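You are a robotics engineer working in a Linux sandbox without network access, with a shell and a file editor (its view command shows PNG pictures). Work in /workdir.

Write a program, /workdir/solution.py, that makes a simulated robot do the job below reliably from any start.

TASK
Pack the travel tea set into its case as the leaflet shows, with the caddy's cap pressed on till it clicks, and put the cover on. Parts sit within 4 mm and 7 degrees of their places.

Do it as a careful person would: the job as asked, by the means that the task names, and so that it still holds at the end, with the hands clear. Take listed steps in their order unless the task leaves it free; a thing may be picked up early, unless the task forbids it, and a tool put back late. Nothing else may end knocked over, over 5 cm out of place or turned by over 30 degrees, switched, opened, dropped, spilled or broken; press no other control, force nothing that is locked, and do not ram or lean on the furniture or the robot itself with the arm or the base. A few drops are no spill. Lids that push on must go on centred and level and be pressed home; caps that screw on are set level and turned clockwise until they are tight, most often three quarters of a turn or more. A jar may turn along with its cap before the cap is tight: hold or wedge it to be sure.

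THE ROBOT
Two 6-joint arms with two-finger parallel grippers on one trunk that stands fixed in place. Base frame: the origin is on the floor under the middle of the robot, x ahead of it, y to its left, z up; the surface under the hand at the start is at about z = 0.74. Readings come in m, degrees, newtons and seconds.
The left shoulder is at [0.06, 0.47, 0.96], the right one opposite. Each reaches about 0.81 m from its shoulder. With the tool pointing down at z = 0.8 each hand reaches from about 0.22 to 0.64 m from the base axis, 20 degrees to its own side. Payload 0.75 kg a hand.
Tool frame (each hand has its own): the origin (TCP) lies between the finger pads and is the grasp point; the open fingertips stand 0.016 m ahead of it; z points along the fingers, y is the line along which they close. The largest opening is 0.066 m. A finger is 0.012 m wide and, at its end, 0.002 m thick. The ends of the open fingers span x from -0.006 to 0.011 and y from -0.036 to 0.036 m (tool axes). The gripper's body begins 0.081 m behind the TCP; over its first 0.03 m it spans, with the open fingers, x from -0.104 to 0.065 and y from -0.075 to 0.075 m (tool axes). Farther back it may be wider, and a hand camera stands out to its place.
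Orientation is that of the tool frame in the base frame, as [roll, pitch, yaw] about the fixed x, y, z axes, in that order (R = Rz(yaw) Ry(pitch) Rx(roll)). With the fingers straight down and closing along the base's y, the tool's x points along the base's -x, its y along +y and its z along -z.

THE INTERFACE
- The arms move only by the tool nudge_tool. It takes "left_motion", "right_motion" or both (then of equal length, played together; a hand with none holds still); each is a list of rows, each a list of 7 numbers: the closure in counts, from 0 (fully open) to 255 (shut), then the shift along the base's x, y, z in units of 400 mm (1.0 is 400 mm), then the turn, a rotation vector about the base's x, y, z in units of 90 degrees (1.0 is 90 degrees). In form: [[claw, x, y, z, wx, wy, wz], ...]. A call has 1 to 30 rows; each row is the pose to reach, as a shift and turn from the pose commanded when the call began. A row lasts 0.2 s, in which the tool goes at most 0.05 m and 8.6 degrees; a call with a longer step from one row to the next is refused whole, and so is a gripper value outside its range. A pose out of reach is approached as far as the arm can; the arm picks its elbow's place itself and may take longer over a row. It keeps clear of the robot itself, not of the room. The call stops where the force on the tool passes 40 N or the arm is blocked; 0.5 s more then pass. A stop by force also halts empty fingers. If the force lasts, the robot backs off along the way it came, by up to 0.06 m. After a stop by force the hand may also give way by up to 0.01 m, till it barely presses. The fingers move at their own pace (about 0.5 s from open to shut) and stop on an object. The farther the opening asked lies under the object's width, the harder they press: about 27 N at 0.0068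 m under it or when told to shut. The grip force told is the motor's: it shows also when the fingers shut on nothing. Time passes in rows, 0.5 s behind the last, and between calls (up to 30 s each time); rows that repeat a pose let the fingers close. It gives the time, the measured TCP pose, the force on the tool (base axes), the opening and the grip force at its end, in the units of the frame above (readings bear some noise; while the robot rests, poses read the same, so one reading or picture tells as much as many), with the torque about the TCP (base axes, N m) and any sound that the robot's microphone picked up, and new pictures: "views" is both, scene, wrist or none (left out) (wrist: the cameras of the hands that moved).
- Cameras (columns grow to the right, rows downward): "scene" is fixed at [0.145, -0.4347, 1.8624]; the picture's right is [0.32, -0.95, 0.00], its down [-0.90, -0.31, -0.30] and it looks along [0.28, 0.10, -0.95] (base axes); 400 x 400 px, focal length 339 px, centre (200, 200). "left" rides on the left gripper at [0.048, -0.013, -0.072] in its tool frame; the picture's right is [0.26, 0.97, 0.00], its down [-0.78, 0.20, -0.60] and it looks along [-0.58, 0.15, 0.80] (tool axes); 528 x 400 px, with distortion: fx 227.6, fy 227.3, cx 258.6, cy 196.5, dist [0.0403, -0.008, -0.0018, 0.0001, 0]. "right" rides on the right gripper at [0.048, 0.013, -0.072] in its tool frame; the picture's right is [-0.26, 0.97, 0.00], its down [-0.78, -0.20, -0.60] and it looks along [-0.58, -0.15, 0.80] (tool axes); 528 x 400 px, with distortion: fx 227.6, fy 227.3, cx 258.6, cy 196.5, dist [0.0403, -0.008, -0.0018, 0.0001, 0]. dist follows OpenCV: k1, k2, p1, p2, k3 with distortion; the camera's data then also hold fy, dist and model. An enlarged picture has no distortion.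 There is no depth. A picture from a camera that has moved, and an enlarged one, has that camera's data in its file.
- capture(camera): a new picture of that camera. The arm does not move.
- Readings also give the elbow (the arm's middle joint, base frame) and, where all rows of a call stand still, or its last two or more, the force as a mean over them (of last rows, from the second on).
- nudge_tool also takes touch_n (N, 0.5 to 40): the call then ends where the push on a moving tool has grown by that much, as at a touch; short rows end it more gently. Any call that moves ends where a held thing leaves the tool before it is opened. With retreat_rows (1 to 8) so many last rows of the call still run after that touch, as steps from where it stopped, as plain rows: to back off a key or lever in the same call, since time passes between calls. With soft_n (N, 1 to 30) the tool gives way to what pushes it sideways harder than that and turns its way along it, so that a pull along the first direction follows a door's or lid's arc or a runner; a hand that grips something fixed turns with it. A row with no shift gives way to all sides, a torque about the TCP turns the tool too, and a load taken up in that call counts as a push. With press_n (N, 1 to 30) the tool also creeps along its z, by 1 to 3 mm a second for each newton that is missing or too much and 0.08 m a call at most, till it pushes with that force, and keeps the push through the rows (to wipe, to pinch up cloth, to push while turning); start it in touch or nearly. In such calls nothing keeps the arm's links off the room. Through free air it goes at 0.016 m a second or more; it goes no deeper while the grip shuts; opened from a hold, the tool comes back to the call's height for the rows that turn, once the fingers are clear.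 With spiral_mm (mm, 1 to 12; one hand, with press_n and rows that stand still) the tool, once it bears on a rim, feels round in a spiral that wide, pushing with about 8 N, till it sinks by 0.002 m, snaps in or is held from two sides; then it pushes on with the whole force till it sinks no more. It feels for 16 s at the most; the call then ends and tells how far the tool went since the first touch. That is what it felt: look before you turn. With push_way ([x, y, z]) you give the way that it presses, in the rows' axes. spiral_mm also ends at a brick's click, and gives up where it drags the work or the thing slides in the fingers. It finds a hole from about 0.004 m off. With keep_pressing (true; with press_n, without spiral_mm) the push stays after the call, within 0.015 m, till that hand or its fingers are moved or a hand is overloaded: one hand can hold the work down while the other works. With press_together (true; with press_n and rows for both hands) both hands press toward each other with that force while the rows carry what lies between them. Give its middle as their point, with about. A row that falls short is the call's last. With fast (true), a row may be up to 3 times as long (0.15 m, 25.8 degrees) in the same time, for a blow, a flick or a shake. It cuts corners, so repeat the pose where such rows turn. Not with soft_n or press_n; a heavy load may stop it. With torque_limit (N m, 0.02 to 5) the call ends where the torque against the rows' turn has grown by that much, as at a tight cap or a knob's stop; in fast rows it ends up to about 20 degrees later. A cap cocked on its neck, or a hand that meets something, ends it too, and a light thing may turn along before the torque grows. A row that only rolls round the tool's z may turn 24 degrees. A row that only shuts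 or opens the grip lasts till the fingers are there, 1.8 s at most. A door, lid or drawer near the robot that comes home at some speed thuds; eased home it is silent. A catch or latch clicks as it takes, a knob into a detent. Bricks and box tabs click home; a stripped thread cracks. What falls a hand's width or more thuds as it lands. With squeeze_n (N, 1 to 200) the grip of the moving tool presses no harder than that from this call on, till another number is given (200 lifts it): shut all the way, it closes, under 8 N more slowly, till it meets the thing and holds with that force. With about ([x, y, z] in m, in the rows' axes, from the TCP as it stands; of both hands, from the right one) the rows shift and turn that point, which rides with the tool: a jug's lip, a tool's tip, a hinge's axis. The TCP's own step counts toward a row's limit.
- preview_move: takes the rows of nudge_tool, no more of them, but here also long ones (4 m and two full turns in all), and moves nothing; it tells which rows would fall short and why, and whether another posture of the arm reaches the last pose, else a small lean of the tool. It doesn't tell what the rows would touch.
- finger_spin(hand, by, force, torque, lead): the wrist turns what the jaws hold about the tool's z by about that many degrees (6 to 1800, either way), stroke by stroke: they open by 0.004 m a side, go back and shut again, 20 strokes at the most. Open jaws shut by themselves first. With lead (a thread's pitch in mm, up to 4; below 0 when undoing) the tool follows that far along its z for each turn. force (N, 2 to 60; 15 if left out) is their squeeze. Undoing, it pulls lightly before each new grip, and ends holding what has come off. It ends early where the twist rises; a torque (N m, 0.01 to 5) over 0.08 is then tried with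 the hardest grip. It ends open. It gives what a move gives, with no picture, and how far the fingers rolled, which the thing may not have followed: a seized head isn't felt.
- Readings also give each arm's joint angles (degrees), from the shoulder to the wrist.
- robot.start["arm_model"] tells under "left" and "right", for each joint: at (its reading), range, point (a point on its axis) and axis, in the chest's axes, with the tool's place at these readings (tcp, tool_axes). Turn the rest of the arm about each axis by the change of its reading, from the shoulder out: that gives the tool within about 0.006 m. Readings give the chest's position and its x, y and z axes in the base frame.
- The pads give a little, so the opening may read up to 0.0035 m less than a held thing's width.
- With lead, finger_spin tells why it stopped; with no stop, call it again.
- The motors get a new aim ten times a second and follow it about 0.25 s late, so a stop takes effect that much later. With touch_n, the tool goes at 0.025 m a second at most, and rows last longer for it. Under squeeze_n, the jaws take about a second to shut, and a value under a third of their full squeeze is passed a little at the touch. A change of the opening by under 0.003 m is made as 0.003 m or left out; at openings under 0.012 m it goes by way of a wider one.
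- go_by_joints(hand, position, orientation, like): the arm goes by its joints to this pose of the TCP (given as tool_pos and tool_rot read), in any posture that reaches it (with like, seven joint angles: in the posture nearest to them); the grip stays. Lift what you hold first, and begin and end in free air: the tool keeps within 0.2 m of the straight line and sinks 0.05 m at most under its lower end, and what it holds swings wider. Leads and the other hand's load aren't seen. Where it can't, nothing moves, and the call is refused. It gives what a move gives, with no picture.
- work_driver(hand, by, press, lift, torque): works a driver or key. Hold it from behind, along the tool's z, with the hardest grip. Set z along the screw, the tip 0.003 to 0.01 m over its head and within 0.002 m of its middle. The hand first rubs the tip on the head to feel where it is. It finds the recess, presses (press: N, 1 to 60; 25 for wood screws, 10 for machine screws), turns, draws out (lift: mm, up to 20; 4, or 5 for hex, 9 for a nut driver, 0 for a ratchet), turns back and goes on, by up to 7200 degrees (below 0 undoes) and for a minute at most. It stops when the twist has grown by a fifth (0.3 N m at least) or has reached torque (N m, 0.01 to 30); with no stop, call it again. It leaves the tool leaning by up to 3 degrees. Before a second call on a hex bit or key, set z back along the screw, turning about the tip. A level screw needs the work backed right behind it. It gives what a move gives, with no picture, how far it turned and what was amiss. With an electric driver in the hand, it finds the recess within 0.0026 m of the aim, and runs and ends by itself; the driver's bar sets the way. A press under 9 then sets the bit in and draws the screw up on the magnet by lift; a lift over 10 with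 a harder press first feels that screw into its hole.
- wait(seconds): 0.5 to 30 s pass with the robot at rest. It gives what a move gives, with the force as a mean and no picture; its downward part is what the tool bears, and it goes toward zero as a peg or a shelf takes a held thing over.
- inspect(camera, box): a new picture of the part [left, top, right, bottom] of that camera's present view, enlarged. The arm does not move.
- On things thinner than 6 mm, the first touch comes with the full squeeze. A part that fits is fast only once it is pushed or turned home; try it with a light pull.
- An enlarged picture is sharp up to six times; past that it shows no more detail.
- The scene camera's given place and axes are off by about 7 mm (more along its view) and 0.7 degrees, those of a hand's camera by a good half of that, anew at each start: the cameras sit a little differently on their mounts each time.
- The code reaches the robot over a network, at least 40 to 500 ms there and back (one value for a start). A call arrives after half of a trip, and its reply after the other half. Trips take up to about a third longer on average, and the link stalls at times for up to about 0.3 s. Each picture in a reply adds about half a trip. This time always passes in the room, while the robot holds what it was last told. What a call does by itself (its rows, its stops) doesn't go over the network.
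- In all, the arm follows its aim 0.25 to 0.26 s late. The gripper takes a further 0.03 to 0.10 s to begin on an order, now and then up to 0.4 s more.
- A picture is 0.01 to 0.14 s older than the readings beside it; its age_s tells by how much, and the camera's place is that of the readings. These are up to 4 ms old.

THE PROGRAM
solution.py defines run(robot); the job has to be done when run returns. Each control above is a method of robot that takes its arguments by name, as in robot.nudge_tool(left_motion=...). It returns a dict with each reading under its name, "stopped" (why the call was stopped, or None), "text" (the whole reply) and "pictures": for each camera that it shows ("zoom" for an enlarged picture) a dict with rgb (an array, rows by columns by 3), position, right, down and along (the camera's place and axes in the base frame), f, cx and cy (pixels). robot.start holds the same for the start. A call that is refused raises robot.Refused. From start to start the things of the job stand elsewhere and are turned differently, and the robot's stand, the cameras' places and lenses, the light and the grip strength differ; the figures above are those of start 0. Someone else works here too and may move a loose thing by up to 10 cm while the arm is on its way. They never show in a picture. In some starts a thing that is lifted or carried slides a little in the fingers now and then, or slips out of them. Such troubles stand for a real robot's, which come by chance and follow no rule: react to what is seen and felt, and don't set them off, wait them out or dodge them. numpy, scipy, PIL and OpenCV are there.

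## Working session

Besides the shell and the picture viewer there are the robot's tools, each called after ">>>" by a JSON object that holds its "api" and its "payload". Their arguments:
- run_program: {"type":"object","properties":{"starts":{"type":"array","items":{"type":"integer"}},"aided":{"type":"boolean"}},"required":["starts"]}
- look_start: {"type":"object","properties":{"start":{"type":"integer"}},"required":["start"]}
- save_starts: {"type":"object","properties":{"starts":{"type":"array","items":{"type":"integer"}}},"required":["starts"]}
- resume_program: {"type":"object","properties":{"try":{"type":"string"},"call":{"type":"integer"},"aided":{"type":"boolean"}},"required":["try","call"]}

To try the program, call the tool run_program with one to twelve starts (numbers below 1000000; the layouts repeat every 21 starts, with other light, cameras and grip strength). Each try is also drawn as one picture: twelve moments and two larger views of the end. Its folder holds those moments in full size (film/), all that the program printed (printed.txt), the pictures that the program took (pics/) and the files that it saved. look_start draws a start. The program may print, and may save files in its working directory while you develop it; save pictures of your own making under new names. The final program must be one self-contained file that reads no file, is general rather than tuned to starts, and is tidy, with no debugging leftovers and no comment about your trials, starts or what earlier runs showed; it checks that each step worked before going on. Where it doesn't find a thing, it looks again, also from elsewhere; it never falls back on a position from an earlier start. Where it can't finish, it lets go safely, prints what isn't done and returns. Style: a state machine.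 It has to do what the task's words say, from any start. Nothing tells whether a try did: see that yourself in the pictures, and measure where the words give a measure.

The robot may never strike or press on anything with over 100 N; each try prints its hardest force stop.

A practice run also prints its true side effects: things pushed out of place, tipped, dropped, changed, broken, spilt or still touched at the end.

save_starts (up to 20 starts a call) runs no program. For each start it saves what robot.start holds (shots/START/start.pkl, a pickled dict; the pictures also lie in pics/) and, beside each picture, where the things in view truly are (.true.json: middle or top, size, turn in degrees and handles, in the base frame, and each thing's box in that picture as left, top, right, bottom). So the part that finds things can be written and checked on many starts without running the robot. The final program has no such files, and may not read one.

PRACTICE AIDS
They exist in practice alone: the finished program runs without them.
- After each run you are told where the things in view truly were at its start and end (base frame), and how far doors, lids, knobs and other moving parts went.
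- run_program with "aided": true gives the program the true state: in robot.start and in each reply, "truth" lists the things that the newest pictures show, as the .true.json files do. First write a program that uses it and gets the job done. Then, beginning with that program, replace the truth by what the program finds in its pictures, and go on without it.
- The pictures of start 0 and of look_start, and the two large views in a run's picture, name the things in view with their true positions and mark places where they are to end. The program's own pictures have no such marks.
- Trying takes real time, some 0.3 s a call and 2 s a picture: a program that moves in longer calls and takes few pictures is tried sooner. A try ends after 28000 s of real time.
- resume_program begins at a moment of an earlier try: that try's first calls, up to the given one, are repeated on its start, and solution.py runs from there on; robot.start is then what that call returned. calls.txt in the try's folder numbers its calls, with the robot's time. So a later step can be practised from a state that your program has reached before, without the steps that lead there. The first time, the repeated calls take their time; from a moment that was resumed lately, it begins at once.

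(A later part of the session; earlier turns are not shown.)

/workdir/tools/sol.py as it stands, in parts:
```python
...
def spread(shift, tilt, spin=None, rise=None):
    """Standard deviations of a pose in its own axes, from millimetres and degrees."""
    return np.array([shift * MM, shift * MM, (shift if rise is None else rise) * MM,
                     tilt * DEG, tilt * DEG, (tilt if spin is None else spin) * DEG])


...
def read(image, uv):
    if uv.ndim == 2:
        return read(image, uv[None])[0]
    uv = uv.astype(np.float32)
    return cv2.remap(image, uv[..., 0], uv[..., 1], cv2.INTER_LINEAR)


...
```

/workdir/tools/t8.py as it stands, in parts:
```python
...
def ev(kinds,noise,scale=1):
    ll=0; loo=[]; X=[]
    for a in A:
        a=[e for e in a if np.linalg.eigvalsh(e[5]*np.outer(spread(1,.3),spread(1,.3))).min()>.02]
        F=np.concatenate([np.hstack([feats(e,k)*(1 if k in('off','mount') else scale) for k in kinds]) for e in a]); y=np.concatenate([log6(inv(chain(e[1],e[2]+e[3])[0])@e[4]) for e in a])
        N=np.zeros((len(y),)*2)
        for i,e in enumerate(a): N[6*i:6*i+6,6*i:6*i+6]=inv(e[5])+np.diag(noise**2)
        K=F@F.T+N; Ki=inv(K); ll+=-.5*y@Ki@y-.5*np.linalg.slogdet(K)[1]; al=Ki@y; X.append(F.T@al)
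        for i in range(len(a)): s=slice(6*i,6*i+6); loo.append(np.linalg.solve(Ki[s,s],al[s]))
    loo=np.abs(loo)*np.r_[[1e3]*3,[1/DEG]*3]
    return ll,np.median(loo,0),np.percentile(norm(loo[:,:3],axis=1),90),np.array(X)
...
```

```bash
cd /workdir/tools; python - <<'EOF' | sed 's/  */ /g; s/\[ /[/g'
src=open('t8.py').read().split("b=ev(")[0].replace("(1 if k in('off','mount') else scale)","(1 if k in('off','mount') else 1.5 if k=='pbase' else scale)")
exec(src)
b,m,p,X=ev(['off','mount','pbase'],spread(.2,.04)); print((X[:,12:]*3).reshape(-1,6).round(1))
for ks in [['gain'],['sin'],['sin2'],['grav'],['rbase'],['rtool'],['ptool'],['base'],['len'],['grav','len'],['grav','base']]:
  for sc in (.3,1.):
    ll,m,p,X=ev(['off','mount','pbase']+ks,spread(.2,.04),sc); print(ks,sc,round(ll-b),m,round(p,2),X[:,15:].mean(0)[:6] if len(ks)==1 else '',X[:,15:].std(0)[:6] if len(ks)==1 else '')
for n in ((.1,.03),(.2,.06),(.4,.04),(.4,.08),(.3,.12)): print(n,round(ev(['off','mount','pbase'],spread(*n))[0]-b))
EOF
```

```text
[[-11.8 3. 0.5 0.7 -3.5 1.1]
 [3.1 -0.4 3.1 -1.6 -1.3 -3.2]
 [-15.6 3.4 1.4 -0.7 0.2 2.3]
 [2.5 1.1 3.6 -1.2 -3.3 -1.2]
 [2.9 1. 4.7 -3.6 0.9 -1.5]
 [2.7 -0.9 3.5 -2.7 -3.8 -0.1]
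 [0.2 0.5 2.9 5.2 -2.6 -1.3]
 [-2. -1.5 3.8 -0.5 -0.4 -2. ]
 [5.5 5. 4.8 0.7 -1.6 -4.1]
 [-0.3 -0.9 5. 1.1 0.9 -1.7]
 [2.5 2. 1.6 0.9 -1.5 -0.5]
 [2.3 -0.5 5. -0.8 1.1 -0.5]
 [-5. 3. 1.8 -0.9 -2.6 -0.8]
 [-4.9 2.1 4.2 6.9 0.9 -1.7]
 [-2.1 4.1 1.1 -6.7 -0.1 -1.1]
 [-6.7 2.4 3.1 -0.1 2.3 -1.6]]
['gain'] 0.3 16 [0.55 0.57 0.47 0.14 0.14 0.06] 2.74 [0. 0.11 0.27 0.13 -0.69 -0.08] [0.38 0.52 0.72 0.27 0.34 0.32]
['gain'] 1.0 -108 [0.55 0.58 0.51 0.14 0.15 0.07] 2.83 [-0. 0.11 0.12 0.19 -0.26 -0.01] [0.19 0.34 0.38 0.5 0.15 0.11]
['sin'] 0.3 15 [0.55 0.58 0.48 0.13 0.14 0.06] 2.71 [-0.07 0.09 0.19 0.13 -0.11 -0.12] [0.36 0.49 0.38 0.25 0.18 0.43]
['sin'] 1.0 -111 [0.55 0.59 0.49 0.13 0.15 0.07] 2.79 [-0.16 0.1 0.23 0.23 -0.37 -0.03] [0.3 0.39 0.63 0.52 0.55 0.17]
['sin2'] 0.3 28 [0.55 0.56 0.47 0.13 0.14 0.07] 2.67 [-0.16 0.03 -0.17 0.13 0.81 -0.16] [0.34 0.43 0.54 0.2 0.38 0.34]
['sin2'] 1.0 -54 [0.57 0.57 0.5 0.13 0.14 0.09] 2.72 [-0.28 0.05 -0.03 0.26 0.38 -0.11] [0.36 0.46 0.37 0.48 0.23 0.34]
['grav'] 0.3 28 [0.62 0.57 0.47 0.14 0.13 0.05] 2.68 [0. 0.11 -0.24 -0.37 -0.77 0. ] [0. 0.82 0.16 0.22 0.42 0.01]
['grav'] 1.0 37 [0.61 0.59 0.49 0.13 0.14 0.05] 2.73 [0. 0.15 -0.22 -0.8 -0.5 0.01] [0. 0.6 0.24 0.46 0.27 0.03]
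['rbase'] 0.3 72 [0.62 0.55 0.56 0.12 0.11 0.06] 2.46 [-0.1 0.15 0.08] [0.37 0.59 0.31]
['rbase'] 1.0 -29 [0.63 0.56 0.54 0.12 0.11 0.06] 2.52 [-0.03 0.05 0.03] [0.12 0.19 0.11]
['rtool'] 0.3 -80 [0.59 0.6 0.46 0.15 0.14 0.06] 2.59 [0.04 0.17 -0. ] [0.11 0.15 0.02]
['rtool'] 1.0 -160 [0.59 0.6 0.46 0.15 0.14 0.06] 2.59 [0.01 0.05 -0. ] [0.03 0.05 0.05]
['ptool'] 0.3 66 [0.61 0.64 0.48 0.15 0.14 0.06] 2.63 [1.06 -0.06 -0.55] [0.72 0.64 0.35]
['ptool'] 1.0 35 [0.63 0.62 0.48 0.15 0.14 0.06] 2.8 [0.45 -0.03 -0.42] [0.32 0.28 0.27]
['base'] 0.3 91 [0.57 0.58 0.46 0.14 0.12 0.06] 2.5 [-0.06 0.02 0.06 -0.2 0.67 -0. ] [0.29 0.14 0.16 0.86 1.35 0. ]
['base'] 1.0 143 [0.56 0.59 0.46 0.12 0.12 0.06] 2.57 [-0.13 0.03 0.16 0.05 0.52 -0. ] [0.71 0.33 0.42 0.35 1.03 0.01]
['len'] 0.3 9 [0.58 0.58 0.46 0.15 0.13 0.06] 2.55 [0.17 0.33 -0.38] [0.43 0.52 0.24]
['len'] 1.0 28 [0.55 0.54 0.43 0.13 0.14 0.05] 2.73 [0.14 0.47 -0.61] [0.55 0.8 0.35]
['grav', 'len'] 0.3 33 [0.58 0.56 0.47 0.14 0.14 0.05] 2.66 
['grav', 'len'] 1.0 45 [0.54 0.58 0.5 0.13 0.14 0.05] 2.87 
['grav', 'base'] 0.3 116 [0.6 0.57 0.46 0.13 0.12 0.06] 2.46 
['grav', 'base'] 1.0 172 [0.61 0.6 0.48 0.12 0.11 0.05] 2.57 
(0.1, 0.03) -110
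(0.2, 0.06) 35
(0.4, 0.04) 65
(0.4, 0.08) 66
(0.3, 0.12) 30
```

```bash
cd /workdir; ls; ls src tools exp runs; wc -l src/*.py
```

```text
build.py
exp
out
pics
runs
shots
solution.py
src
start0
tools
exp:
base.py
creep.py
log.py
survey.py

runs:
002_start1
004_start0
005_start14
006_start14
007_start14
007_start8
008_start18
008_start6
008_start8
009_start6
010_start21
010_start22
010_start23
010_start24
010_start25
010_start26
010_start27
010_start28
010_start29
010_start30
010_start31
011_start21
012_start21
013_start21
014_start21
015_start32
015_start33
015_start35
015_start37
015_start40

src:
a_core.py
b_shapes.py
c_view.py
d_map.py
e_arm.py
f_find.py

tools:
cal1.py
cal2.py
cal3.py
dev.py
fr1.py
fr2.py
fr3.py
fr4.py
fr5.py
fr6.py
geo0.py
kin0.py
mont.py
prof1.py
show.py
sol.py
t1.py
t2.py
t3.py
t4.py
t5.py
t6.py
t7.py
t8.py
truth.py
vis0.py
  136 src/a_core.py
  225 src/b_shapes.py
  187 src/c_view.py
   81 src/d_map.py
  122 src/e_arm.py
   24 src/f_find.py
  775 total
```

```bash
cd /workdir; cat src/a_core.py src/b_shapes.py
```

```text
"""Pack the travel tea set into its case in the leaflet's order and put the cover on.

The hand cameras fit the edges of known shapes. The same fits calibrate both arms, so that
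things can be set down to about a millimetre. A state machine (see Job) takes each part from
where it lies to its place, by way of a free spot on the table where one arm cannot do both.
"""
import itertools

import cv2
import numpy as np
from scipy.optimize import linear_sum_assignment
from scipy.spatial import ConvexHull
from scipy.spatial.transform import Rotation

MM = 1e-3
DEG = np.pi / 180
UP = np.array([0.0, 0.0, 1.0])
HANDS = ("left", "right")
inv = np.linalg.inv
norm = np.linalg.norm


# ---------------------------------------------------------------- poses

def pose(rotation=None, position=(0.0, 0.0, 0.0)):
    """A 4 x 4 pose, or a stack of them."""
    rotation = np.eye(3) if rotation is None else np.asarray(rotation)
    position = np.asarray(position, float)
    T = np.zeros(np.broadcast_shapes(rotation.shape[:-2], position.shape[:-1]) + (4, 4))
    T[..., :3, :3], T[..., :3, 3], T[..., 3, 3] = rotation, position, 1.0
    return T


def turn(axis, angle):
    """Rotation about the x, y or z axis (0, 1, 2) by an angle or an array of angles."""
    c, s = np.cos(angle), np.sin(angle)
    i, j = (axis + 1) % 3, (axis + 2) % 3
    R = np.zeros(np.shape(angle) + (3, 3))
    R[..., axis, axis], R[..., i, i], R[..., j, j], R[..., j, i], R[..., i, j] = 1.0, c, c, s, -s
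    return R


def exp6(x):
    return pose(Rotation.from_rotvec(x[3:]).as_matrix(), x[:3])


def log6(T):
    return np.r_[T[:3, 3], Rotation.from_matrix(T[:3, :3]).as_rotvec()]


def apply(T, points):
    return points @ np.swapaxes(T[..., :3, :3], -1, -2) + (T[..., None, :3, 3] if T.ndim > 2 else T[:3, 3])


def shifted(T, by):
    T = T.copy()
    T[..., :3, 3] += by
    return T


def unit(v):
    return v / (norm(v, axis=-1, keepdims=True) + 1e-12)


def heading(T):
    return np.arctan2(T[1, 0], T[0, 0])


def lean(T):
    """Angle between a pose's z axis and the vertical."""
    return np.arccos(np.clip(T[..., 2, 2], -1.0, 1.0))


def levelled(T):
    """The pose after the smallest turn that sets its z axis upright."""
    axis = np.cross(T[:3, 2], UP)
    axis = unit(axis) if norm(axis) > 1e-9 else T[:3, 0]
    return pose(Rotation.from_rotvec(axis * lean(T)).as_matrix() @ T[:3, :3], T[:3, 3])


def pointing(azimuth, tilt=0.0, roll=0.0):
    """Tool rotation with the fingers leaning from straight down toward an azimuth."""
    return turn(2, azimuth) @ turn(1, np.pi - tilt) @ turn(2, roll)


def between(A, B, count):
    """Poses on the straight way from A to B, A left out."""
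    share = np.arange(1, count + 1)[:, None] / count
    rotvec = Rotation.from_matrix(B[:3, :3] @ A[:3, :3].T).as_rotvec()
    return pose(Rotation.from_rotvec(share * rotvec).as_matrix() @ A[:3, :3],
                A[:3, 3] + share * (B[:3, 3] - A[:3, 3]))


def spread(shift, tilt, spin=None, rise=None):
    """Standard deviations of a pose in its own axes, from millimetres and degrees."""
    return np.array([shift * MM, shift * MM, (shift if rise is None else rise) * MM,
                     tilt * DEG, tilt * DEG, (tilt if spin is None else spin) * DEG])


# ---------------------------------------------------------------- arm kinematics

UPPER_ARM, FOREARM, HAND_LENGTH, ELBOW_SET = 0.30594, 0.3, 0.1997, np.arctan2(0.06, 0.3)
REACH = 0.599
JOINT_LOW = np.array([-110, -70, 20, -110, 14, -168]) * DEG
JOINT_HIGH = np.array([110, 67, 160, 110, 120, 168]) * DEG


def chain(shoulder, q):
    """Tool pose, joint axes and points on them for waist, shoulder, elbow and three wrist angles."""
    q = np.moveaxis(np.asarray(q), -1, 0)
    waist = turn(2, q[0])
    elbow = shoulder + UPPER_ARM * (waist @ turn(1, q[1] + ELBOW_SET))[..., 2]
    forearm = waist @ turn(1, q[1] + q[2])
    wrist = elbow + FOREARM * forearm[..., 2]
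    rolled = forearm @ turn(2, q[3])
    R = rolled @ turn(1, q[4]) @ turn(2, q[5])
    axes = [waist[..., 2], waist[..., 1], waist[..., 1], forearm[..., 2], rolled[..., 1], R[..., 2]]
    points = [shoulder + 0 * elbow, shoulder + 0 * elbow, elbow, wrist, wrist, wrist]
    return pose(R, wrist + HAND_LENGTH * R[..., 2]), np.stack(axes, -2), np.stack(points, -2)


def joints(shoulder, T):
    """Elbow-up joint angles for tool poses, and whether each pose is within reach and range."""
    R = T[..., :3, :3]
    d = T[..., :3, 3] - HAND_LENGTH * R[..., 2] - shoulder
    far = norm(d, axis=-1)
    waist = np.arctan2(d[..., 1], d[..., 0])
    bend = np.arccos(np.clip((far ** 2 - UPPER_ARM ** 2 - FOREARM ** 2) / (2 * UPPER_ARM * FOREARM), -1, 1))
    upper = (np.arctan2(norm(d[..., :2], axis=-1), d[..., 2])
             - np.arctan2(FOREARM * np.sin(bend), UPPER_ARM + FOREARM * np.cos(bend)))
    M = np.swapaxes(turn(2, waist) @ turn(1, upper + bend), -1, -2) @ R
    q = np.stack([waist, upper - ELBOW_SET, bend + ELBOW_SET, np.arctan2(M[..., 1, 2], M[..., 0, 2]),
                  np.arccos(np.clip(M[..., 2, 2], -1, 1)), np.arctan2(M[..., 2, 1], -M[..., 2, 0])], -1)
    return q, (far < REACH) & np.all((q > JOINT_LOW) & (q < JOINT_HIGH), axis=-1)


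# ---------------------------------------------------------------- shapes (given in millimetres)

class Convex:
    """A convex solid: the hull of 3-D corners, or an (r, z) profile turned about the z axis."""

    def __init__(self, corners):
        corners = np.array(corners, float) * MM
        self.round = corners.shape[1] == 2
        if self.round:
            a = np.arange(64) * np.pi / 32
            r, z = corners[:, :1], corners[:, 1:]
            self.points = np.stack([r * np.cos(a), r * np.sin(a), z + 0 * a], -1).reshape(-1, 3)
            corners = np.r_[corners, corners * [-1, 1]]
        else:
            self.points = corners
        planes = np.unique(ConvexHull(corners).equations.round(7), axis=0)
        self.planes = planes[planes[:, 0] >= 0] if self.round else planes

    def gap(self, P):
        """Distance of points from the surface, negative inside."""
        if self.round:
            P = np.stack([np.hypot(P[..., 0], P[..., 1]), P[..., 2]], -1)
        return (P @ self.planes[:, :-1].T + self.planes[:, -1]).max(-1)

    def outline(self, eye, count):
        """Points and tangents of the silhouette as seen from an eye."""
        rays = self.points - eye
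        along = unit(rays.mean(0))
        across = unit(np.cross(along, [0.31, 0.57, 0.76]))
        flat = rays @ np.stack([across, np.cross(along, across)], 1) / np.maximum(rays @ along, MM)[:, None]
        ring = cv2.convexHull((flat * 1000).astype(np.float32), returnPoints=False)[:, 0]
        ring = np.r_[ring, ring[0]]
        length = np.r_[0, np.cumsum(norm(np.diff(flat[ring], axis=0), axis=1))]
        at = (np.arange(count) + 0.5) / count * length[-1]
        i = np.searchsorted(length, at) - 1
        a, b = self.points[ring[i]], self.points[ring[i + 1]]
        return a + ((at - length[i]) / (length[i + 1] - length[i]))[:, None] * (b - a), unit(b - a)


def box(x, y, z):
    return Convex(list(itertools.product(x, y, z)))


def circle(r, z, count=40, centre=(0, 0), ridge=0.0):
    """Edge samples: point, tangent, and the half width of a bright band (0 for a plain edge)."""
    a = (np.arange(count) + 0.5) * 2 * np.pi / count
    c, s, o = np.cos(a), np.sin(a), np.zeros(count)
    return np.stack([(centre[0] + r * c) * MM, (centre[1] + r * s) * MM, o + z * MM, -s, c, o, o + ridge * MM], 1)


def line(a, b, step=6.0, ridge=0.0):
    a, b = np.array(a, float), np.array(b, float)
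    count = max(2, int(norm(b - a) / step))
    share = (np.arange(count)[:, None] + 0.5) / count
    return np.c_[(a + share * (b - a)) * MM, np.tile(np.r_[unit(b - a), ridge * MM], (count, 1))]


def rectangle(x, y, z, step=6.0, centre=(0, 0)):
    corners = [(centre[0] + i * x, centre[1] + j * y, z) for i, j in ((-1, -1), (1, -1), (1, 1), (-1, 1))]
    return np.concatenate([line(corners[k - 1], corners[k], step) for k in range(4)])


def band(r, z, out, up, *paints, count=16, centre=(0, 0)):
    """A colour patch: points on a circle, their normals, and the paints that they may show."""
    rows = circle(r, z, count, centre)
    return rows[:, :3], unit(np.c_[out * rows[:, 4], -out * rows[:, 3], np.full(count, up)]), paints


def spots(points, *paints, normal=UP):
    """A colour patch of single points."""
    points = np.array(list(points), float) * MM
    return points, np.tile(normal, (len(points), 1)), paints


def frame(x, y, z, *paints, step=40.0, out=0.0):
    """A colour patch along a rectangle."""
    rows = rectangle(x, y, z, step)
    return rows[:, :3], unit(np.c_[out * rows[:, 4], -out * rows[:, 3], np.ones(len(rows))]), paints


class Shape:
    """Convex pieces, the edges drawn on them, the pieces whose silhouettes are edges too
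    (piece, samples, lowest and highest z), and the colour patches."""

    def __init__(self, pieces, edges=(), outlines=(), patches=()):
        self.pieces, self.outlines = pieces, outlines
        self.edges = np.concatenate(edges) if edges else np.zeros((0, 7))
        self.patches = [(np.float32(points), np.float32(normals), paints) for points, normals, paints in patches]
        self.points = np.concatenate([piece.points for piece in pieces])
        self.round = pieces[0].round
        low, high = self.points.min(0), self.points.max(0)
        self.middle, self.height = (low + high) / 2, high[2]
        self.corners = np.array([self.middle] + list(itertools.product(*zip(low, high))))
        self.size = norm(self.points - self.middle, axis=1).max()
        self.radius = norm(self.points[:, :2], axis=1).max()

    def gap(self, P):
        return np.min([piece.gap(P) for piece in self.pieces], axis=0)

    def samples(self, eye):
        parts = [self.edges]
        for index, count, low, high in self.outlines:
            P, T = self.pieces[index].outline(eye, count)
            parts.append(np.c_[P, T, np.zeros(count)][(P[:, 2] > low * MM) & (P[:, 2] < high * MM)])
        return np.concatenate(parts)


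# A colour is log green, log red less that, and log blue less that, all against the fingers' grey.
TINTS = np.float32([[0, 1, 0], [1, -1, -1], [0, 0, 1]])
PAINTS = {name: np.float32(values) for name, values in {
    "table": (1.0, -0.14, -0.06, 0.2, 0.04, 0.04),
    "wood": (1.35, 0.18, -0.36, 0.2, 0.05, 0.1),
    "foam": (1.1, 0.03, 0.04, 0.2, 0.04, 0.04),
    "paper": (1.55, 0.0, 0.0, 0.2, 0.04, 0.04),
}.items()}
GROUND = ("table", "wood")


def vessel(profile, rim, inside, outside):
    top, wide = profile[-1][1], max(r for r, _ in profile)
    return Shape([Convex(profile)], [circle(rim, top, 56, ridge=1.6)], [(0, 64, 3.0, top - 4.0)],
                 [band(rim, top, 0, 1, "rim"), band(0.6 * rim, top, 0, 1, inside, count=10),
                  band(wide - 1, 0.55 * top, 1, -0.2, outside), band(wide + 8, 0, 1, 0.3, *GROUND)])


def cup(inside, outside):
    return vessel([(14, 0), (18, 4.5), (20.6, 9), (22, 15), (23.4, 32.8)], 22.0, inside, outside)


PARTS = {
    "scoop": Shape(
        [Convex([(x, s * y, z) for x in (-53, 53) for s in (-1, 1)
                 for y, z in ((3, 0), (7, 2.2), (10, 6), (11, 10), (11, 15))])],
        [line((-52, y, 15), (52, y, 15), 4, ridge=1.2) for y in (-9.8, 9.8)], [(0, 90, -1, 30)],
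        [spots(itertools.product(range(-30, 31, 12), (-6, 0, 6), [9]), "scoop"),
         spots(itertools.product((-47, 47), (-5, 0, 5), [7]), "scoop"), frame(62, 21, 4, *GROUND, step=14, out=0.5)]),
    "green cup": cup("green inside", "green"),
    "blue cup": cup("blue inside", "blue"),
    "white cup": cup("white inside", "white"),
    "black cup": cup("black", "black"),
    "pot": vessel([(21, 0), (27, 6), (29.3, 11), (30, 17), (29.6, 30), (28.4, 44.8)], 27.0, "clay inside", "clay"),
    "pitcher": vessel([(19, 0), (24, 6), (26.3, 11), (27, 17), (26.3, 35), (24.7, 58.8)], 23.3, "cream inside", "cream"),
    "caddy": Shape(
        [Convex([(21.5, 0), (22.5, 1), (22.5, 50), (21.5, 51)]), Convex([(20, 51), (20, 61.5), (18.5, 63)])],
        [circle(18.5, 63), circle(22.5, 44), circle(22.5, 7)], [(0, 56, 8, 49), (1, 40, 54, 61)],
        [band(12, 63, 0, 1, "foil"), band(22.5, 36, 1, 0, "label"), band(22.5, 14, 1, 0, "label"),
         band(31, 0, 1, 0.3, *GROUND)]),
    "cap": Shape(
        [Convex([(23, 0), (23, 14.5), (21.5, 16)])], [circle(21.5, 16, 56)], [(0, 56, -1, 14)],
        [band(18, 16, 0, 1, "tin"), band(8, 16, 0, 1, "tin", count=6), band(23, 7, 1, 0, "tin side"),
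         band(31, 0, 1, 0.6, *GROUND)]),
    "infuser": Shape(
        [Convex([(27, 28), (27, 37)]), Convex([(21, 0), (23, 2), (23, 28)])],
        [circle(25, 37, 56, ridge=2.0)], [(0, 56, 27, 36), (1, 48, -1, 27)],
        [band(25, 37, 0, 1, "steel"), band(14, 37, 0, 1, "steel inside", count=10), band(23, 14, 1, -0.4, "mesh"),
         band(34, 0, 1, 0.3, *GROUND)]),
    "lid": Shape(
        [Convex([(26.5, 6), (27.5, 7.5), (27, 9), (18, 12), (7, 14)]),
         Convex([(7.3, 13), (8, 24.5), (6.3, 27)]), Convex([(21, 0), (21, 6)])],
        [], [(0, 72, 0, 30), (1, 24, 15, 30)],
        [band(23, 10, 0, 1, "lid"), band(12, 13, 0, 1, "lid", count=8), band(36, 2, 1, 0.8, *GROUND)]),
}

FOAM, FLOOR = 26.0, 7.0
POCKETS = {"green cup": (-102, -24.1, 22.7), "blue cup": (-34, -24.1, 22.7), "white cup": (34, -24.1, 22.7),
           "black cup": (102, -24.1, 22.7), "pot": (-88, 46.9, 30.9), "pitcher": (5, 46.9, 27.95),
           "caddy": (92, 46.9, 23.4)}
SLOT = (0, -71.8)
CASE = Shape(
    [box((-138.5, 138.5), (-93.5, 93.5), (0, FOAM)), box((-146, 146), (-101, 101), (0, FLOOR))],
    [circle(r, FOAM, 32, (x, y)) for x, y, r in POCKETS.values()]
    + [rectangle(54.06, 12.1, FOAM, centre=SLOT), rectangle(134.75, 89.25, FOAM)], [],
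    [frame(124, 82, FOAM, "foam"), spots(itertools.product(range(-120, 121, 30), (-70, 8), [FOAM]), "foam"),
     spots([(x + i, y + j, FLOOR + 4) for x, y, _ in list(POCKETS.values())[4:] for i, j in ((-7, 0), (7, 0), (0, 7), (0, -7))], "wood"),
     frame(166, 121, 0, *GROUND, out=0.5)])
COVER = Shape(
    [box((-145, 145), (-100, 100), (0, 90)), box((-50, 50), (-7, 7), (106, 120)), box((-44, 44), (-5, 5), (90, 106))],
    [rectangle(145, 100, 90, 8)], [(0, 150, -1, 89), (1, 60, 100, 130)],
    [frame(132, 87, 90, "wood"), frame(80, 50, 90, "wood"), spots([(x, 0, 118) for x in range(-40, 41, 10)], "handle"),
     frame(165, 120, 0, "table", out=3.0)])
BOARD = Shape(
    [box((-140, 140), (-160, 160), (0, 8))], [], [(0, 200, -1, 30)],
    [frame(128, 148, 8, "wood"), frame(154, 174, 0, "table", out=0.3)])
BASKET = Shape(
    [Convex([(i * x, j * y, z) for i in (-1, 1) for j in (-1, 1) for x, y, z in ((200, 135, 0), (205, 140, 77))]),
     Convex([(i * x, j * y, z) for i in (-1, 1) for j in (-1, 1) for x, y, z in ((195, 130, 77), (170, 60, 138))])],
    [], [], [frame(199, 134, 72, "wicker"), frame(175, 110, 40, "wicker", "cloth"), frame(222, 157, 0, "table", out=2.0)])
LEAFLET = Shape(
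    [Convex([(x, y, z) for y in (-210, 210) for x, z in ((-96.5, 0), (96.5, 0), (0, 265))])], [], [],
    [spots([(-96.5 + 0.364 * z, y, z) for y in range(-195, 196, 30) for z in (8, 50)], "paper", normal=(-0.94, 0, 0.34)),
     spots([(-96.5 + 0.364 * z, y, z) for y in (-200, 200) for z in range(20, 200, 30)], "paper", normal=(-0.94, 0, 0.34)),
     spots([(-108, y, 0) for y in range(-200, 201, 25)] + [(x, y, 0) for x in (-90, -70) for y in (-230, 230)], "table")])

PAD_X, TIP = 2.4, 17.0


def fingers(width):
    """Both fingers of a gripper that is open by a width (m), in the tool frame."""
    def corner(x, y, z):
        return PAD_X + x, side * (width / MM / 2 + y), z

    pieces, edges = [], []
    for side in (-1, 1):
        pieces.append(Convex([corner(s * x, y, z) for s in (-1, 1) for x, y, z in (
            (5.1, 0, TIP), (5.1, 2.5, TIP), (13.5, 17.5, -21), (27, 6, -47), (19, 25, -47), (22, 8, -75), (20, 27, -75))]))
        edges += [line(corner(4, 0, TIP), corner(-4, 0, TIP), 1.0), line(corner(5.1, 2.5, TIP), corner(13.45, 17.5, -21), 2.5),
                  line(corner(-5.1, 0, TIP), corner(-24.85, 5.5, -41), 3.5)]
    return Shape(pieces, edges)


class Body:
    """A thing in the room: its shape, its pose, and what is known of the pose beforehand."""

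    def __init__(self, name, shape, T):
        self.name, self.shape, self.T = name, shape, T
        self.rest = None

    @property
    def middle(self):
        return apply(self.T, self.shape.middle)

    def gap(self, P):
        return self.shape.gap(apply(inv(self.T), P))
```

```bash
cd /workdir; cat src/c_view.py src/d_map.py
```

```text
# ---------------------------------------------------------------- pictures and edge fitting

def camera_pose(picture):
    u, _, v = np.linalg.svd(np.stack([picture["right"], picture["down"], picture["along"]], 1))
    return pose(u @ v, picture["position"])


def read(image, uv):
    if uv.ndim == 2:
        return read(image, uv[None])[0]
    uv = uv.astype(np.float32)
    return cv2.remap(image, uv[..., 0], uv[..., 1], cv2.INTER_LINEAR)


class Shot:
    """A hand camera's picture, with the joint readings and the opening that go with it."""

    def __init__(self, arm, picture):
        self.arm, self.fingers, self.play = arm, fingers(arm.width), np.zeros(6)
        self.q = arm.solve(camera_pose(picture) @ inv(arm.given_mount))[0]
        self.focal = np.float32([picture["f"], picture["fy"]])
        self.centre = np.float32([picture["cx"], picture["cy"]]) - 0.5
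        self.distortion = np.float32(picture["dist"])
        self.log = np.log(cv2.GaussianBlur(picture["rgb"].astype(np.float32), (0, 0), 0.7) + 12)
        self.open = np.zeros(self.log.shape[:2], np.uint8)
        self.open[2:-2, 2:-2] = 255
        self.white = np.zeros(3, np.float32)

    @property
    def tool(self):
        return chain(self.arm.shoulder, self.q + self.arm.offset + self.play)[0]

    @property
    def camera(self):
        return self.tool @ self.arm.mount

    def mask_fingers(self):
        """Leave out the pixels that the fingers hide, and take their grey as the colour reference."""
        mask = np.zeros_like(self.open)
        for piece in self.fingers.pieces:
            hull = cv2.convexHull(self.pixels(apply(inv(self.arm.mount), piece.points)).astype(np.float32))
            cv2.fillConvexPoly(mask, np.round(hull).astype(np.int32), 255)
        inside = self.log[cv2.erode(mask, np.ones((9, 9))) > 0]
        self.white = np.median(inside[inside[:, 1] <= np.percentile(inside[:, 1], 75)] @ TINTS, axis=0)
        self.open[cv2.dilate(mask, np.ones((7, 7))) > 0] = 0

    def pixels(self, P):
        """Pixel places of points given in the camera's frame."""
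        depth = np.maximum(P[..., 2], MM)
        x, y = np.clip(P[..., 0] / depth, -9, 9), np.clip(P[..., 1] / depth, -9, 9)
        k1, k2, p1, p2, k3 = self.distortion
        r = np.minimum(x * x + y * y, 3.0)
        gain = 1 + r * (k1 + r * (k2 + r * k3)) + 2 * p1 * y + 2 * p2 * x
        return np.stack([x * gain + p2 * r, y * gain + p1 * r], -1) * self.focal + self.centre

    def shows(self, points):
        """Which points of the room lie in the open part of the picture."""
        uv = self.pixels(apply(inv(self.camera), points)).round().astype(int)
        return self.open[np.clip(uv[..., 1], 0, len(self.open) - 1), np.clip(uv[..., 0], 0, len(self.open[0]) - 1)] > 0

    def edges(self, shape, T, others):
        """A shape's visible edge samples: pixel, normal, band half width, and slope by pose."""
        camera = self.camera
        rows = shape.samples((inv(T) @ camera)[:3, 3])
        rows = rows[self.shows(apply(T, rows[:, :3]))]
        rows = rows[~hidden(camera[:3, 3], apply(T, rows[:, :3]), [Body("", shape, T)], -0.6 * MM)]
        rows = rows[~hidden(camera[:3, 3], apply(T, rows[:, :3]), others, 1.5 * MM)]
        T = inv(camera) @ T
        P = apply(T, rows[:, :3])
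        uv = self.pixels(P)
        tangent = unit(self.pixels(P + 1e-4 * rows[:, 3:6] @ T[:3, :3].T) - uv)
        normal = np.stack([tangent[:, 1], -tangent[:, 0]], 1)
        slope = np.stack([((self.pixels(P + 1e-5 * T[:3, k]) - uv) * normal).sum(1) / 1e-5 for k in range(3)], 1)
        return uv, normal, rows[:, 6] * norm(slope, axis=1), np.c_[slope, np.cross(rows[:, :3], slope)]

    def response(self, uv, normal, band, offsets):
        """How much like an edge, or like a bright band, the picture is along each normal."""
        tangent = normal[:, None, ::-1] * [-1, 1]
        at = uv[:, None] + offsets[:, None] * normal[:, None]

        def colours(by):
            there = at + by[:, None, None] * normal[:, None]
            return sum(read(self.log, there + k * tangent) for k in (-1, 0, 1)) / 3

        reach = np.where(band > 0, band * 1.3 + 1.2, 1.0)
        before, after = colours(-reach), colours(reach)
        strength = norm(after - before, axis=2)
        if band.any():
            middle = (colours(-0.4 * band) + colours(0.4 * band)) / 2
            rise, fall = (np.exp(middle / 2) - np.exp(side / 2) for side in (before, after))
            rise, fall = (np.maximum(v @ np.float32([0.2, 0.3, 0.5]) / 4, 0) for v in (rise, fall))
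            strength = np.where(band[:, None] > 0, np.minimum(rise, fall) + 0.3 * np.sqrt(rise * fall), strength)
        sides = reach[:, None, None] * normal[:, None]
        return strength * (read(self.open, at - sides) > 250) * (read(self.open, at + sides) > 250)


def hidden(eye, P, bodies, margin):
    """Which points lie behind any of the bodies, grown by a margin, as seen from an eye."""
    result = np.zeros(len(P), bool)
    far = norm(P - eye, axis=1)
    rays = (P - eye) / far[:, None]
    for body in bodies:
        middle = body.middle - eye
        nearest = rays @ middle
        half = np.sqrt(np.maximum((body.shape.size + 3 * MM) ** 2 - (middle @ middle - nearest ** 2), 0))
        end = np.minimum(nearest + half, far - (MM if margin < 0 else 5 * MM))
        some = np.flatnonzero((half > 0) & (end > nearest - half) & ~result)
        if len(some):
            at = end[some, None] - np.linspace(0, 1, 16) ** 1.7 * (end - nearest + half)[some, None]
            result[some] = body.gap(eye + rays[some, None] * at[..., None]).min(1) < margin
    return result


class Fit:
    """A shape's pose from the edges in some shots, searched within sigma of a start pose.

    information is the weight of the result and support the share of edges that agree with it.
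    """

    DRAWS = np.random.default_rng(0).normal(size=(600, 6)) * np.linspace(0, 1.3, 600)[:, None] ** 0.5

    def __init__(self, shots, shape, start, sigma, others=()):
        self.T, self.information, self.support, self.count = start, np.zeros((6, 6)), 0.0, 0
        for search in (2.2, 0.7, 0.0, 0.0):
            seen = [(shot, shot.edges(shape, self.T, others)) for shot in shots]
            seen = [(shot, edges) for shot, edges in seen if len(edges[0]) > 7]
            self.count = sum(len(edges[0]) for _, edges in seen)
            if self.count < 12:
                self.support = 0.0
                return
            J = np.concatenate([edges[3] for _, edges in seen])
            width = np.clip(search * np.percentile(norm(J * sigma, axis=1), 80), 3.0, 30.0)
            offsets = np.arange(-np.ceil(width) - 1, np.ceil(width) + 1.1, 0.5)
            strength = np.concatenate([shot.response(*edges[:3], offsets) for shot, edges in seen]).astype(np.float32)
            x = self._search(strength, offsets, J, sigma * search / 2.2) if width > 3.0 else np.zeros(6)
            self.T = self.T @ exp6(self._refine(strength, offsets, J, sigma, log6(inv(start) @ self.T), x))

    def _search(self, strength, offsets, J, sigma):
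        """The small pose change that lays the most samples on edges, by random search."""
        centre, every = np.zeros(6), np.arange(len(J))
        for scale in (1.0, 0.45, 0.2):
            merit = cv2.GaussianBlur(strength / (strength + 0.15), (0, 1), sigmaX=max(1.0, 0.33 * offsets[-1] * scale))
            trials = centre + self.DRAWS * sigma * scale
            index = np.clip(np.round((trials @ J.T - offsets[0]) * 2).astype(int), 0, len(offsets) - 1)
            centre = trials[(merit[every, index].mean(1) - 0.001 * ((trials / sigma) ** 2).sum(1)).argmax()]
        return centre

    def _refine(self, strength, offsets, J, sigma, strayed, x):
        """Robust least squares on the nearest strong edge of each sample."""
        a, b, c = strength[:, :-2], strength[:, 1:-1], strength[:, 2:]
        peak = np.where((b >= a) & (b > c) & (b > 0.04) & (a > 0) & (c > 0), b / (b + 0.15), 0.0)
        place = offsets[1:-1] + 0.25 * np.clip((a - c) / np.minimum(a - 2 * b + c, -1e-6), -1, 1)
        stiffness, every = np.diag(sigma ** -2.0), np.arange(len(J))
        for tolerance in np.geomspace(max(1.5, offsets[-1] / 5), 1.2, 5):
            miss = place - (J @ x)[:, None]
            best = (peak ** 2 * np.exp(-0.5 * (miss / (1.5 * tolerance)) ** 2)).argmax(1)
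            miss, found = miss[every, best], peak[every, best]
            weight = min(1.0, 60 / len(J)) / 0.5 ** 2 * found / (1 + (miss / tolerance) ** 2) ** 2
            self.information = J.T @ (J * weight[:, None])
            x = x + np.linalg.solve(self.information + stiffness, J.T @ (weight * miss) - stiffness @ (strayed + x))
        self.support = float(np.mean(np.minimum(found / 0.4, 1) * np.exp(-0.5 * miss ** 2)))
        return x


def likeness(shots, shape, poses, others=()):
    """For each pose, how well the colours in the shots agree with those of a shape (0 to 1)."""
    agreed, seen = np.zeros((2, len(shape.patches), len(poses)))
    for shot in shots:
        camera = shot.camera
        some = np.flatnonzero(shot.shows(apply(poses, shape.corners)).any(1))
        for chunk in np.array_split(some, len(some) // 4000 + 1) if len(some) else ():
            T = (inv(camera) @ poses[chunk]).astype(np.float32)
            for k, (points, normals, paints) in enumerate(shape.patches):
                P = apply(T, points)
                facing = -(P * (normals @ np.swapaxes(T[:, :3, :3], 1, 2))).sum(2) / norm(P, axis=2)
                uv = shot.pixels(P)
                weight = (read(shot.open, uv) > 250) * np.clip(3 * facing - 0.3, 0, 1) / (0.3 + P[..., 2].clip(0) ** 2 / 0.09)
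                if others:
                    room = apply(camera, P.reshape(-1, 3))
                    weight *= ~hidden(camera[:3, 3], room, others, 1.5 * MM).reshape(weight.shape)
                colour = read(shot.log, uv) @ TINTS - shot.white
                off = np.min([(((colour - PAINTS[p][:3]) / PAINTS[p][3:]) ** 2).sum(2) for p in paints], axis=0)
                agreed[k, chunk] += (weight / (1 + (off / 7) ** 3)).mean(1)
                seen[k, chunk] += weight.mean(1)
    return np.exp(np.log((agreed + 0.02) / (seen + 0.08) + 0.05).mean(0)) - 0.05


# ---------------------------------------------------------------- the map and the arms' calibration

JOINT_DOUBT = np.array([1.5, 0.7, 0.7, 3.5, 2.0, 2.0]) * DEG
MOUNT_DOUBT = spread(3.5, 0.45, rise=6.0)
PLAY_DOUBT = np.array([0.05, 0.07, 0.08, 0.15, 0.15, 0.15]) * DEG
MODEL_DOUBT = spread(0.25, 0.15)


def twists(axes, points, T):
    """How a pose moves, in its own axes, when turned about each of some axes."""
    return np.c_[np.cross(axes, T[:3, 3] - points) @ T[:3, :3], axes @ T[:3, :3]].T


def frame_twists(frame, T):
    """How a pose moves, in its own axes, when shifted along and turned about a frame's axes."""
    slides = np.r_[T[:3, :3].T @ frame[:3, :3], np.zeros((3, 3))]
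    return np.c_[slides, twists(frame[:3, :3].T, frame[:3, 3], T)]


class Map:
    """Least squares over all sightings: joint offsets, camera mounts and the bodies' poses.

    A body's rest is a pose that it is known to have and the spread of that knowledge.
    A sighting without a body is one of the hand's own fingers.
    """

    def __init__(self, arms):
        self.arms, self.sightings = arms, []

    def add(self, shot, body, fit):
        information = inv(inv(fit.information + 1e-3 * np.eye(6)) + np.diag(MODEL_DOUBT ** 2))
        self.sightings.append((shot, body, inv(shot.camera) @ fit.T, information))

    def release(self, body):
        """The body has moved: its sightings so far go on serving the calibration only."""
        past = Body(body.name, body.shape, body.T)
        past.rest, body.rest = body.rest, None
        self.sightings = [(s, past if b is body else b, T, w) for s, b, T, w in self.sightings]

    def forget(self, body):
        self.sightings = [entry for entry in self.sightings if entry[1] is not body]

    def solve(self, rounds=3):
        shots = list(dict.fromkeys(entry[0] for entry in self.sightings))
        bodies = list(dict.fromkeys(entry[1] for entry in self.sightings if entry[1] is not None))
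        keys = [(arm, part) for arm in self.arms for part in ("offset", "mount")] + shots + bodies
        slot = {key: np.arange(6 * i, 6 * i + 6) for i, key in enumerate(keys)}
        for _ in range(rounds):
            H, g = np.zeros((6 * len(keys),) * 2), np.zeros(6 * len(keys))
            priors = [(shot, shot.play, PLAY_DOUBT) for shot in shots]
            for arm in self.arms:
                priors += [((arm, "offset"), arm.offset, JOINT_DOUBT),
                           ((arm, "mount"), log6(inv(arm.given_mount) @ arm.mount), MOUNT_DOUBT)]
            for body in bodies:
                T, sigma = body.rest or (body.T, spread(50, 30))
                priors.append((body, log6(inv(T) @ body.T), sigma))
            for key, error, sigma in priors:
                H[slot[key], slot[key]] += sigma ** -2.0
                g[slot[key]] += error / sigma ** 2
            chains = {shot: chain(shot.arm.shoulder, shot.q + shot.arm.offset + shot.play) for shot in shots}
            for shot, body, seen, information in self.sightings:
                tool, axes, points = chains[shot]
                camera, T = tool @ shot.arm.mount, tool if body is None else body.T
                J, index = [-frame_twists(camera, T)], [slot[shot.arm, "mount"]]
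                if body is not None:
                    J += [-twists(axes, points, T)] * 2 + [np.eye(6)]
                    index += [slot[shot.arm, "offset"], slot[shot], slot[body]]
                J, index, error = np.hstack(J), np.concatenate(index), log6(inv(camera @ seen) @ T)
                weight = information / np.sqrt(1 + error @ information @ error / 12)
                H[np.ix_(index, index)] += J.T @ weight @ J
                g[index] += J.T @ weight @ error
            step = -np.linalg.solve(H, g)
            for arm in self.arms:
                arm.offset = arm.offset + step[slot[arm, "offset"]]
                arm.mount = arm.mount @ exp6(step[slot[arm, "mount"]])
            for shot in shots:
                shot.play = shot.play + step[slot[shot]]
            for body in bodies:
                body.T = body.T @ exp6(step[slot[body]])
```

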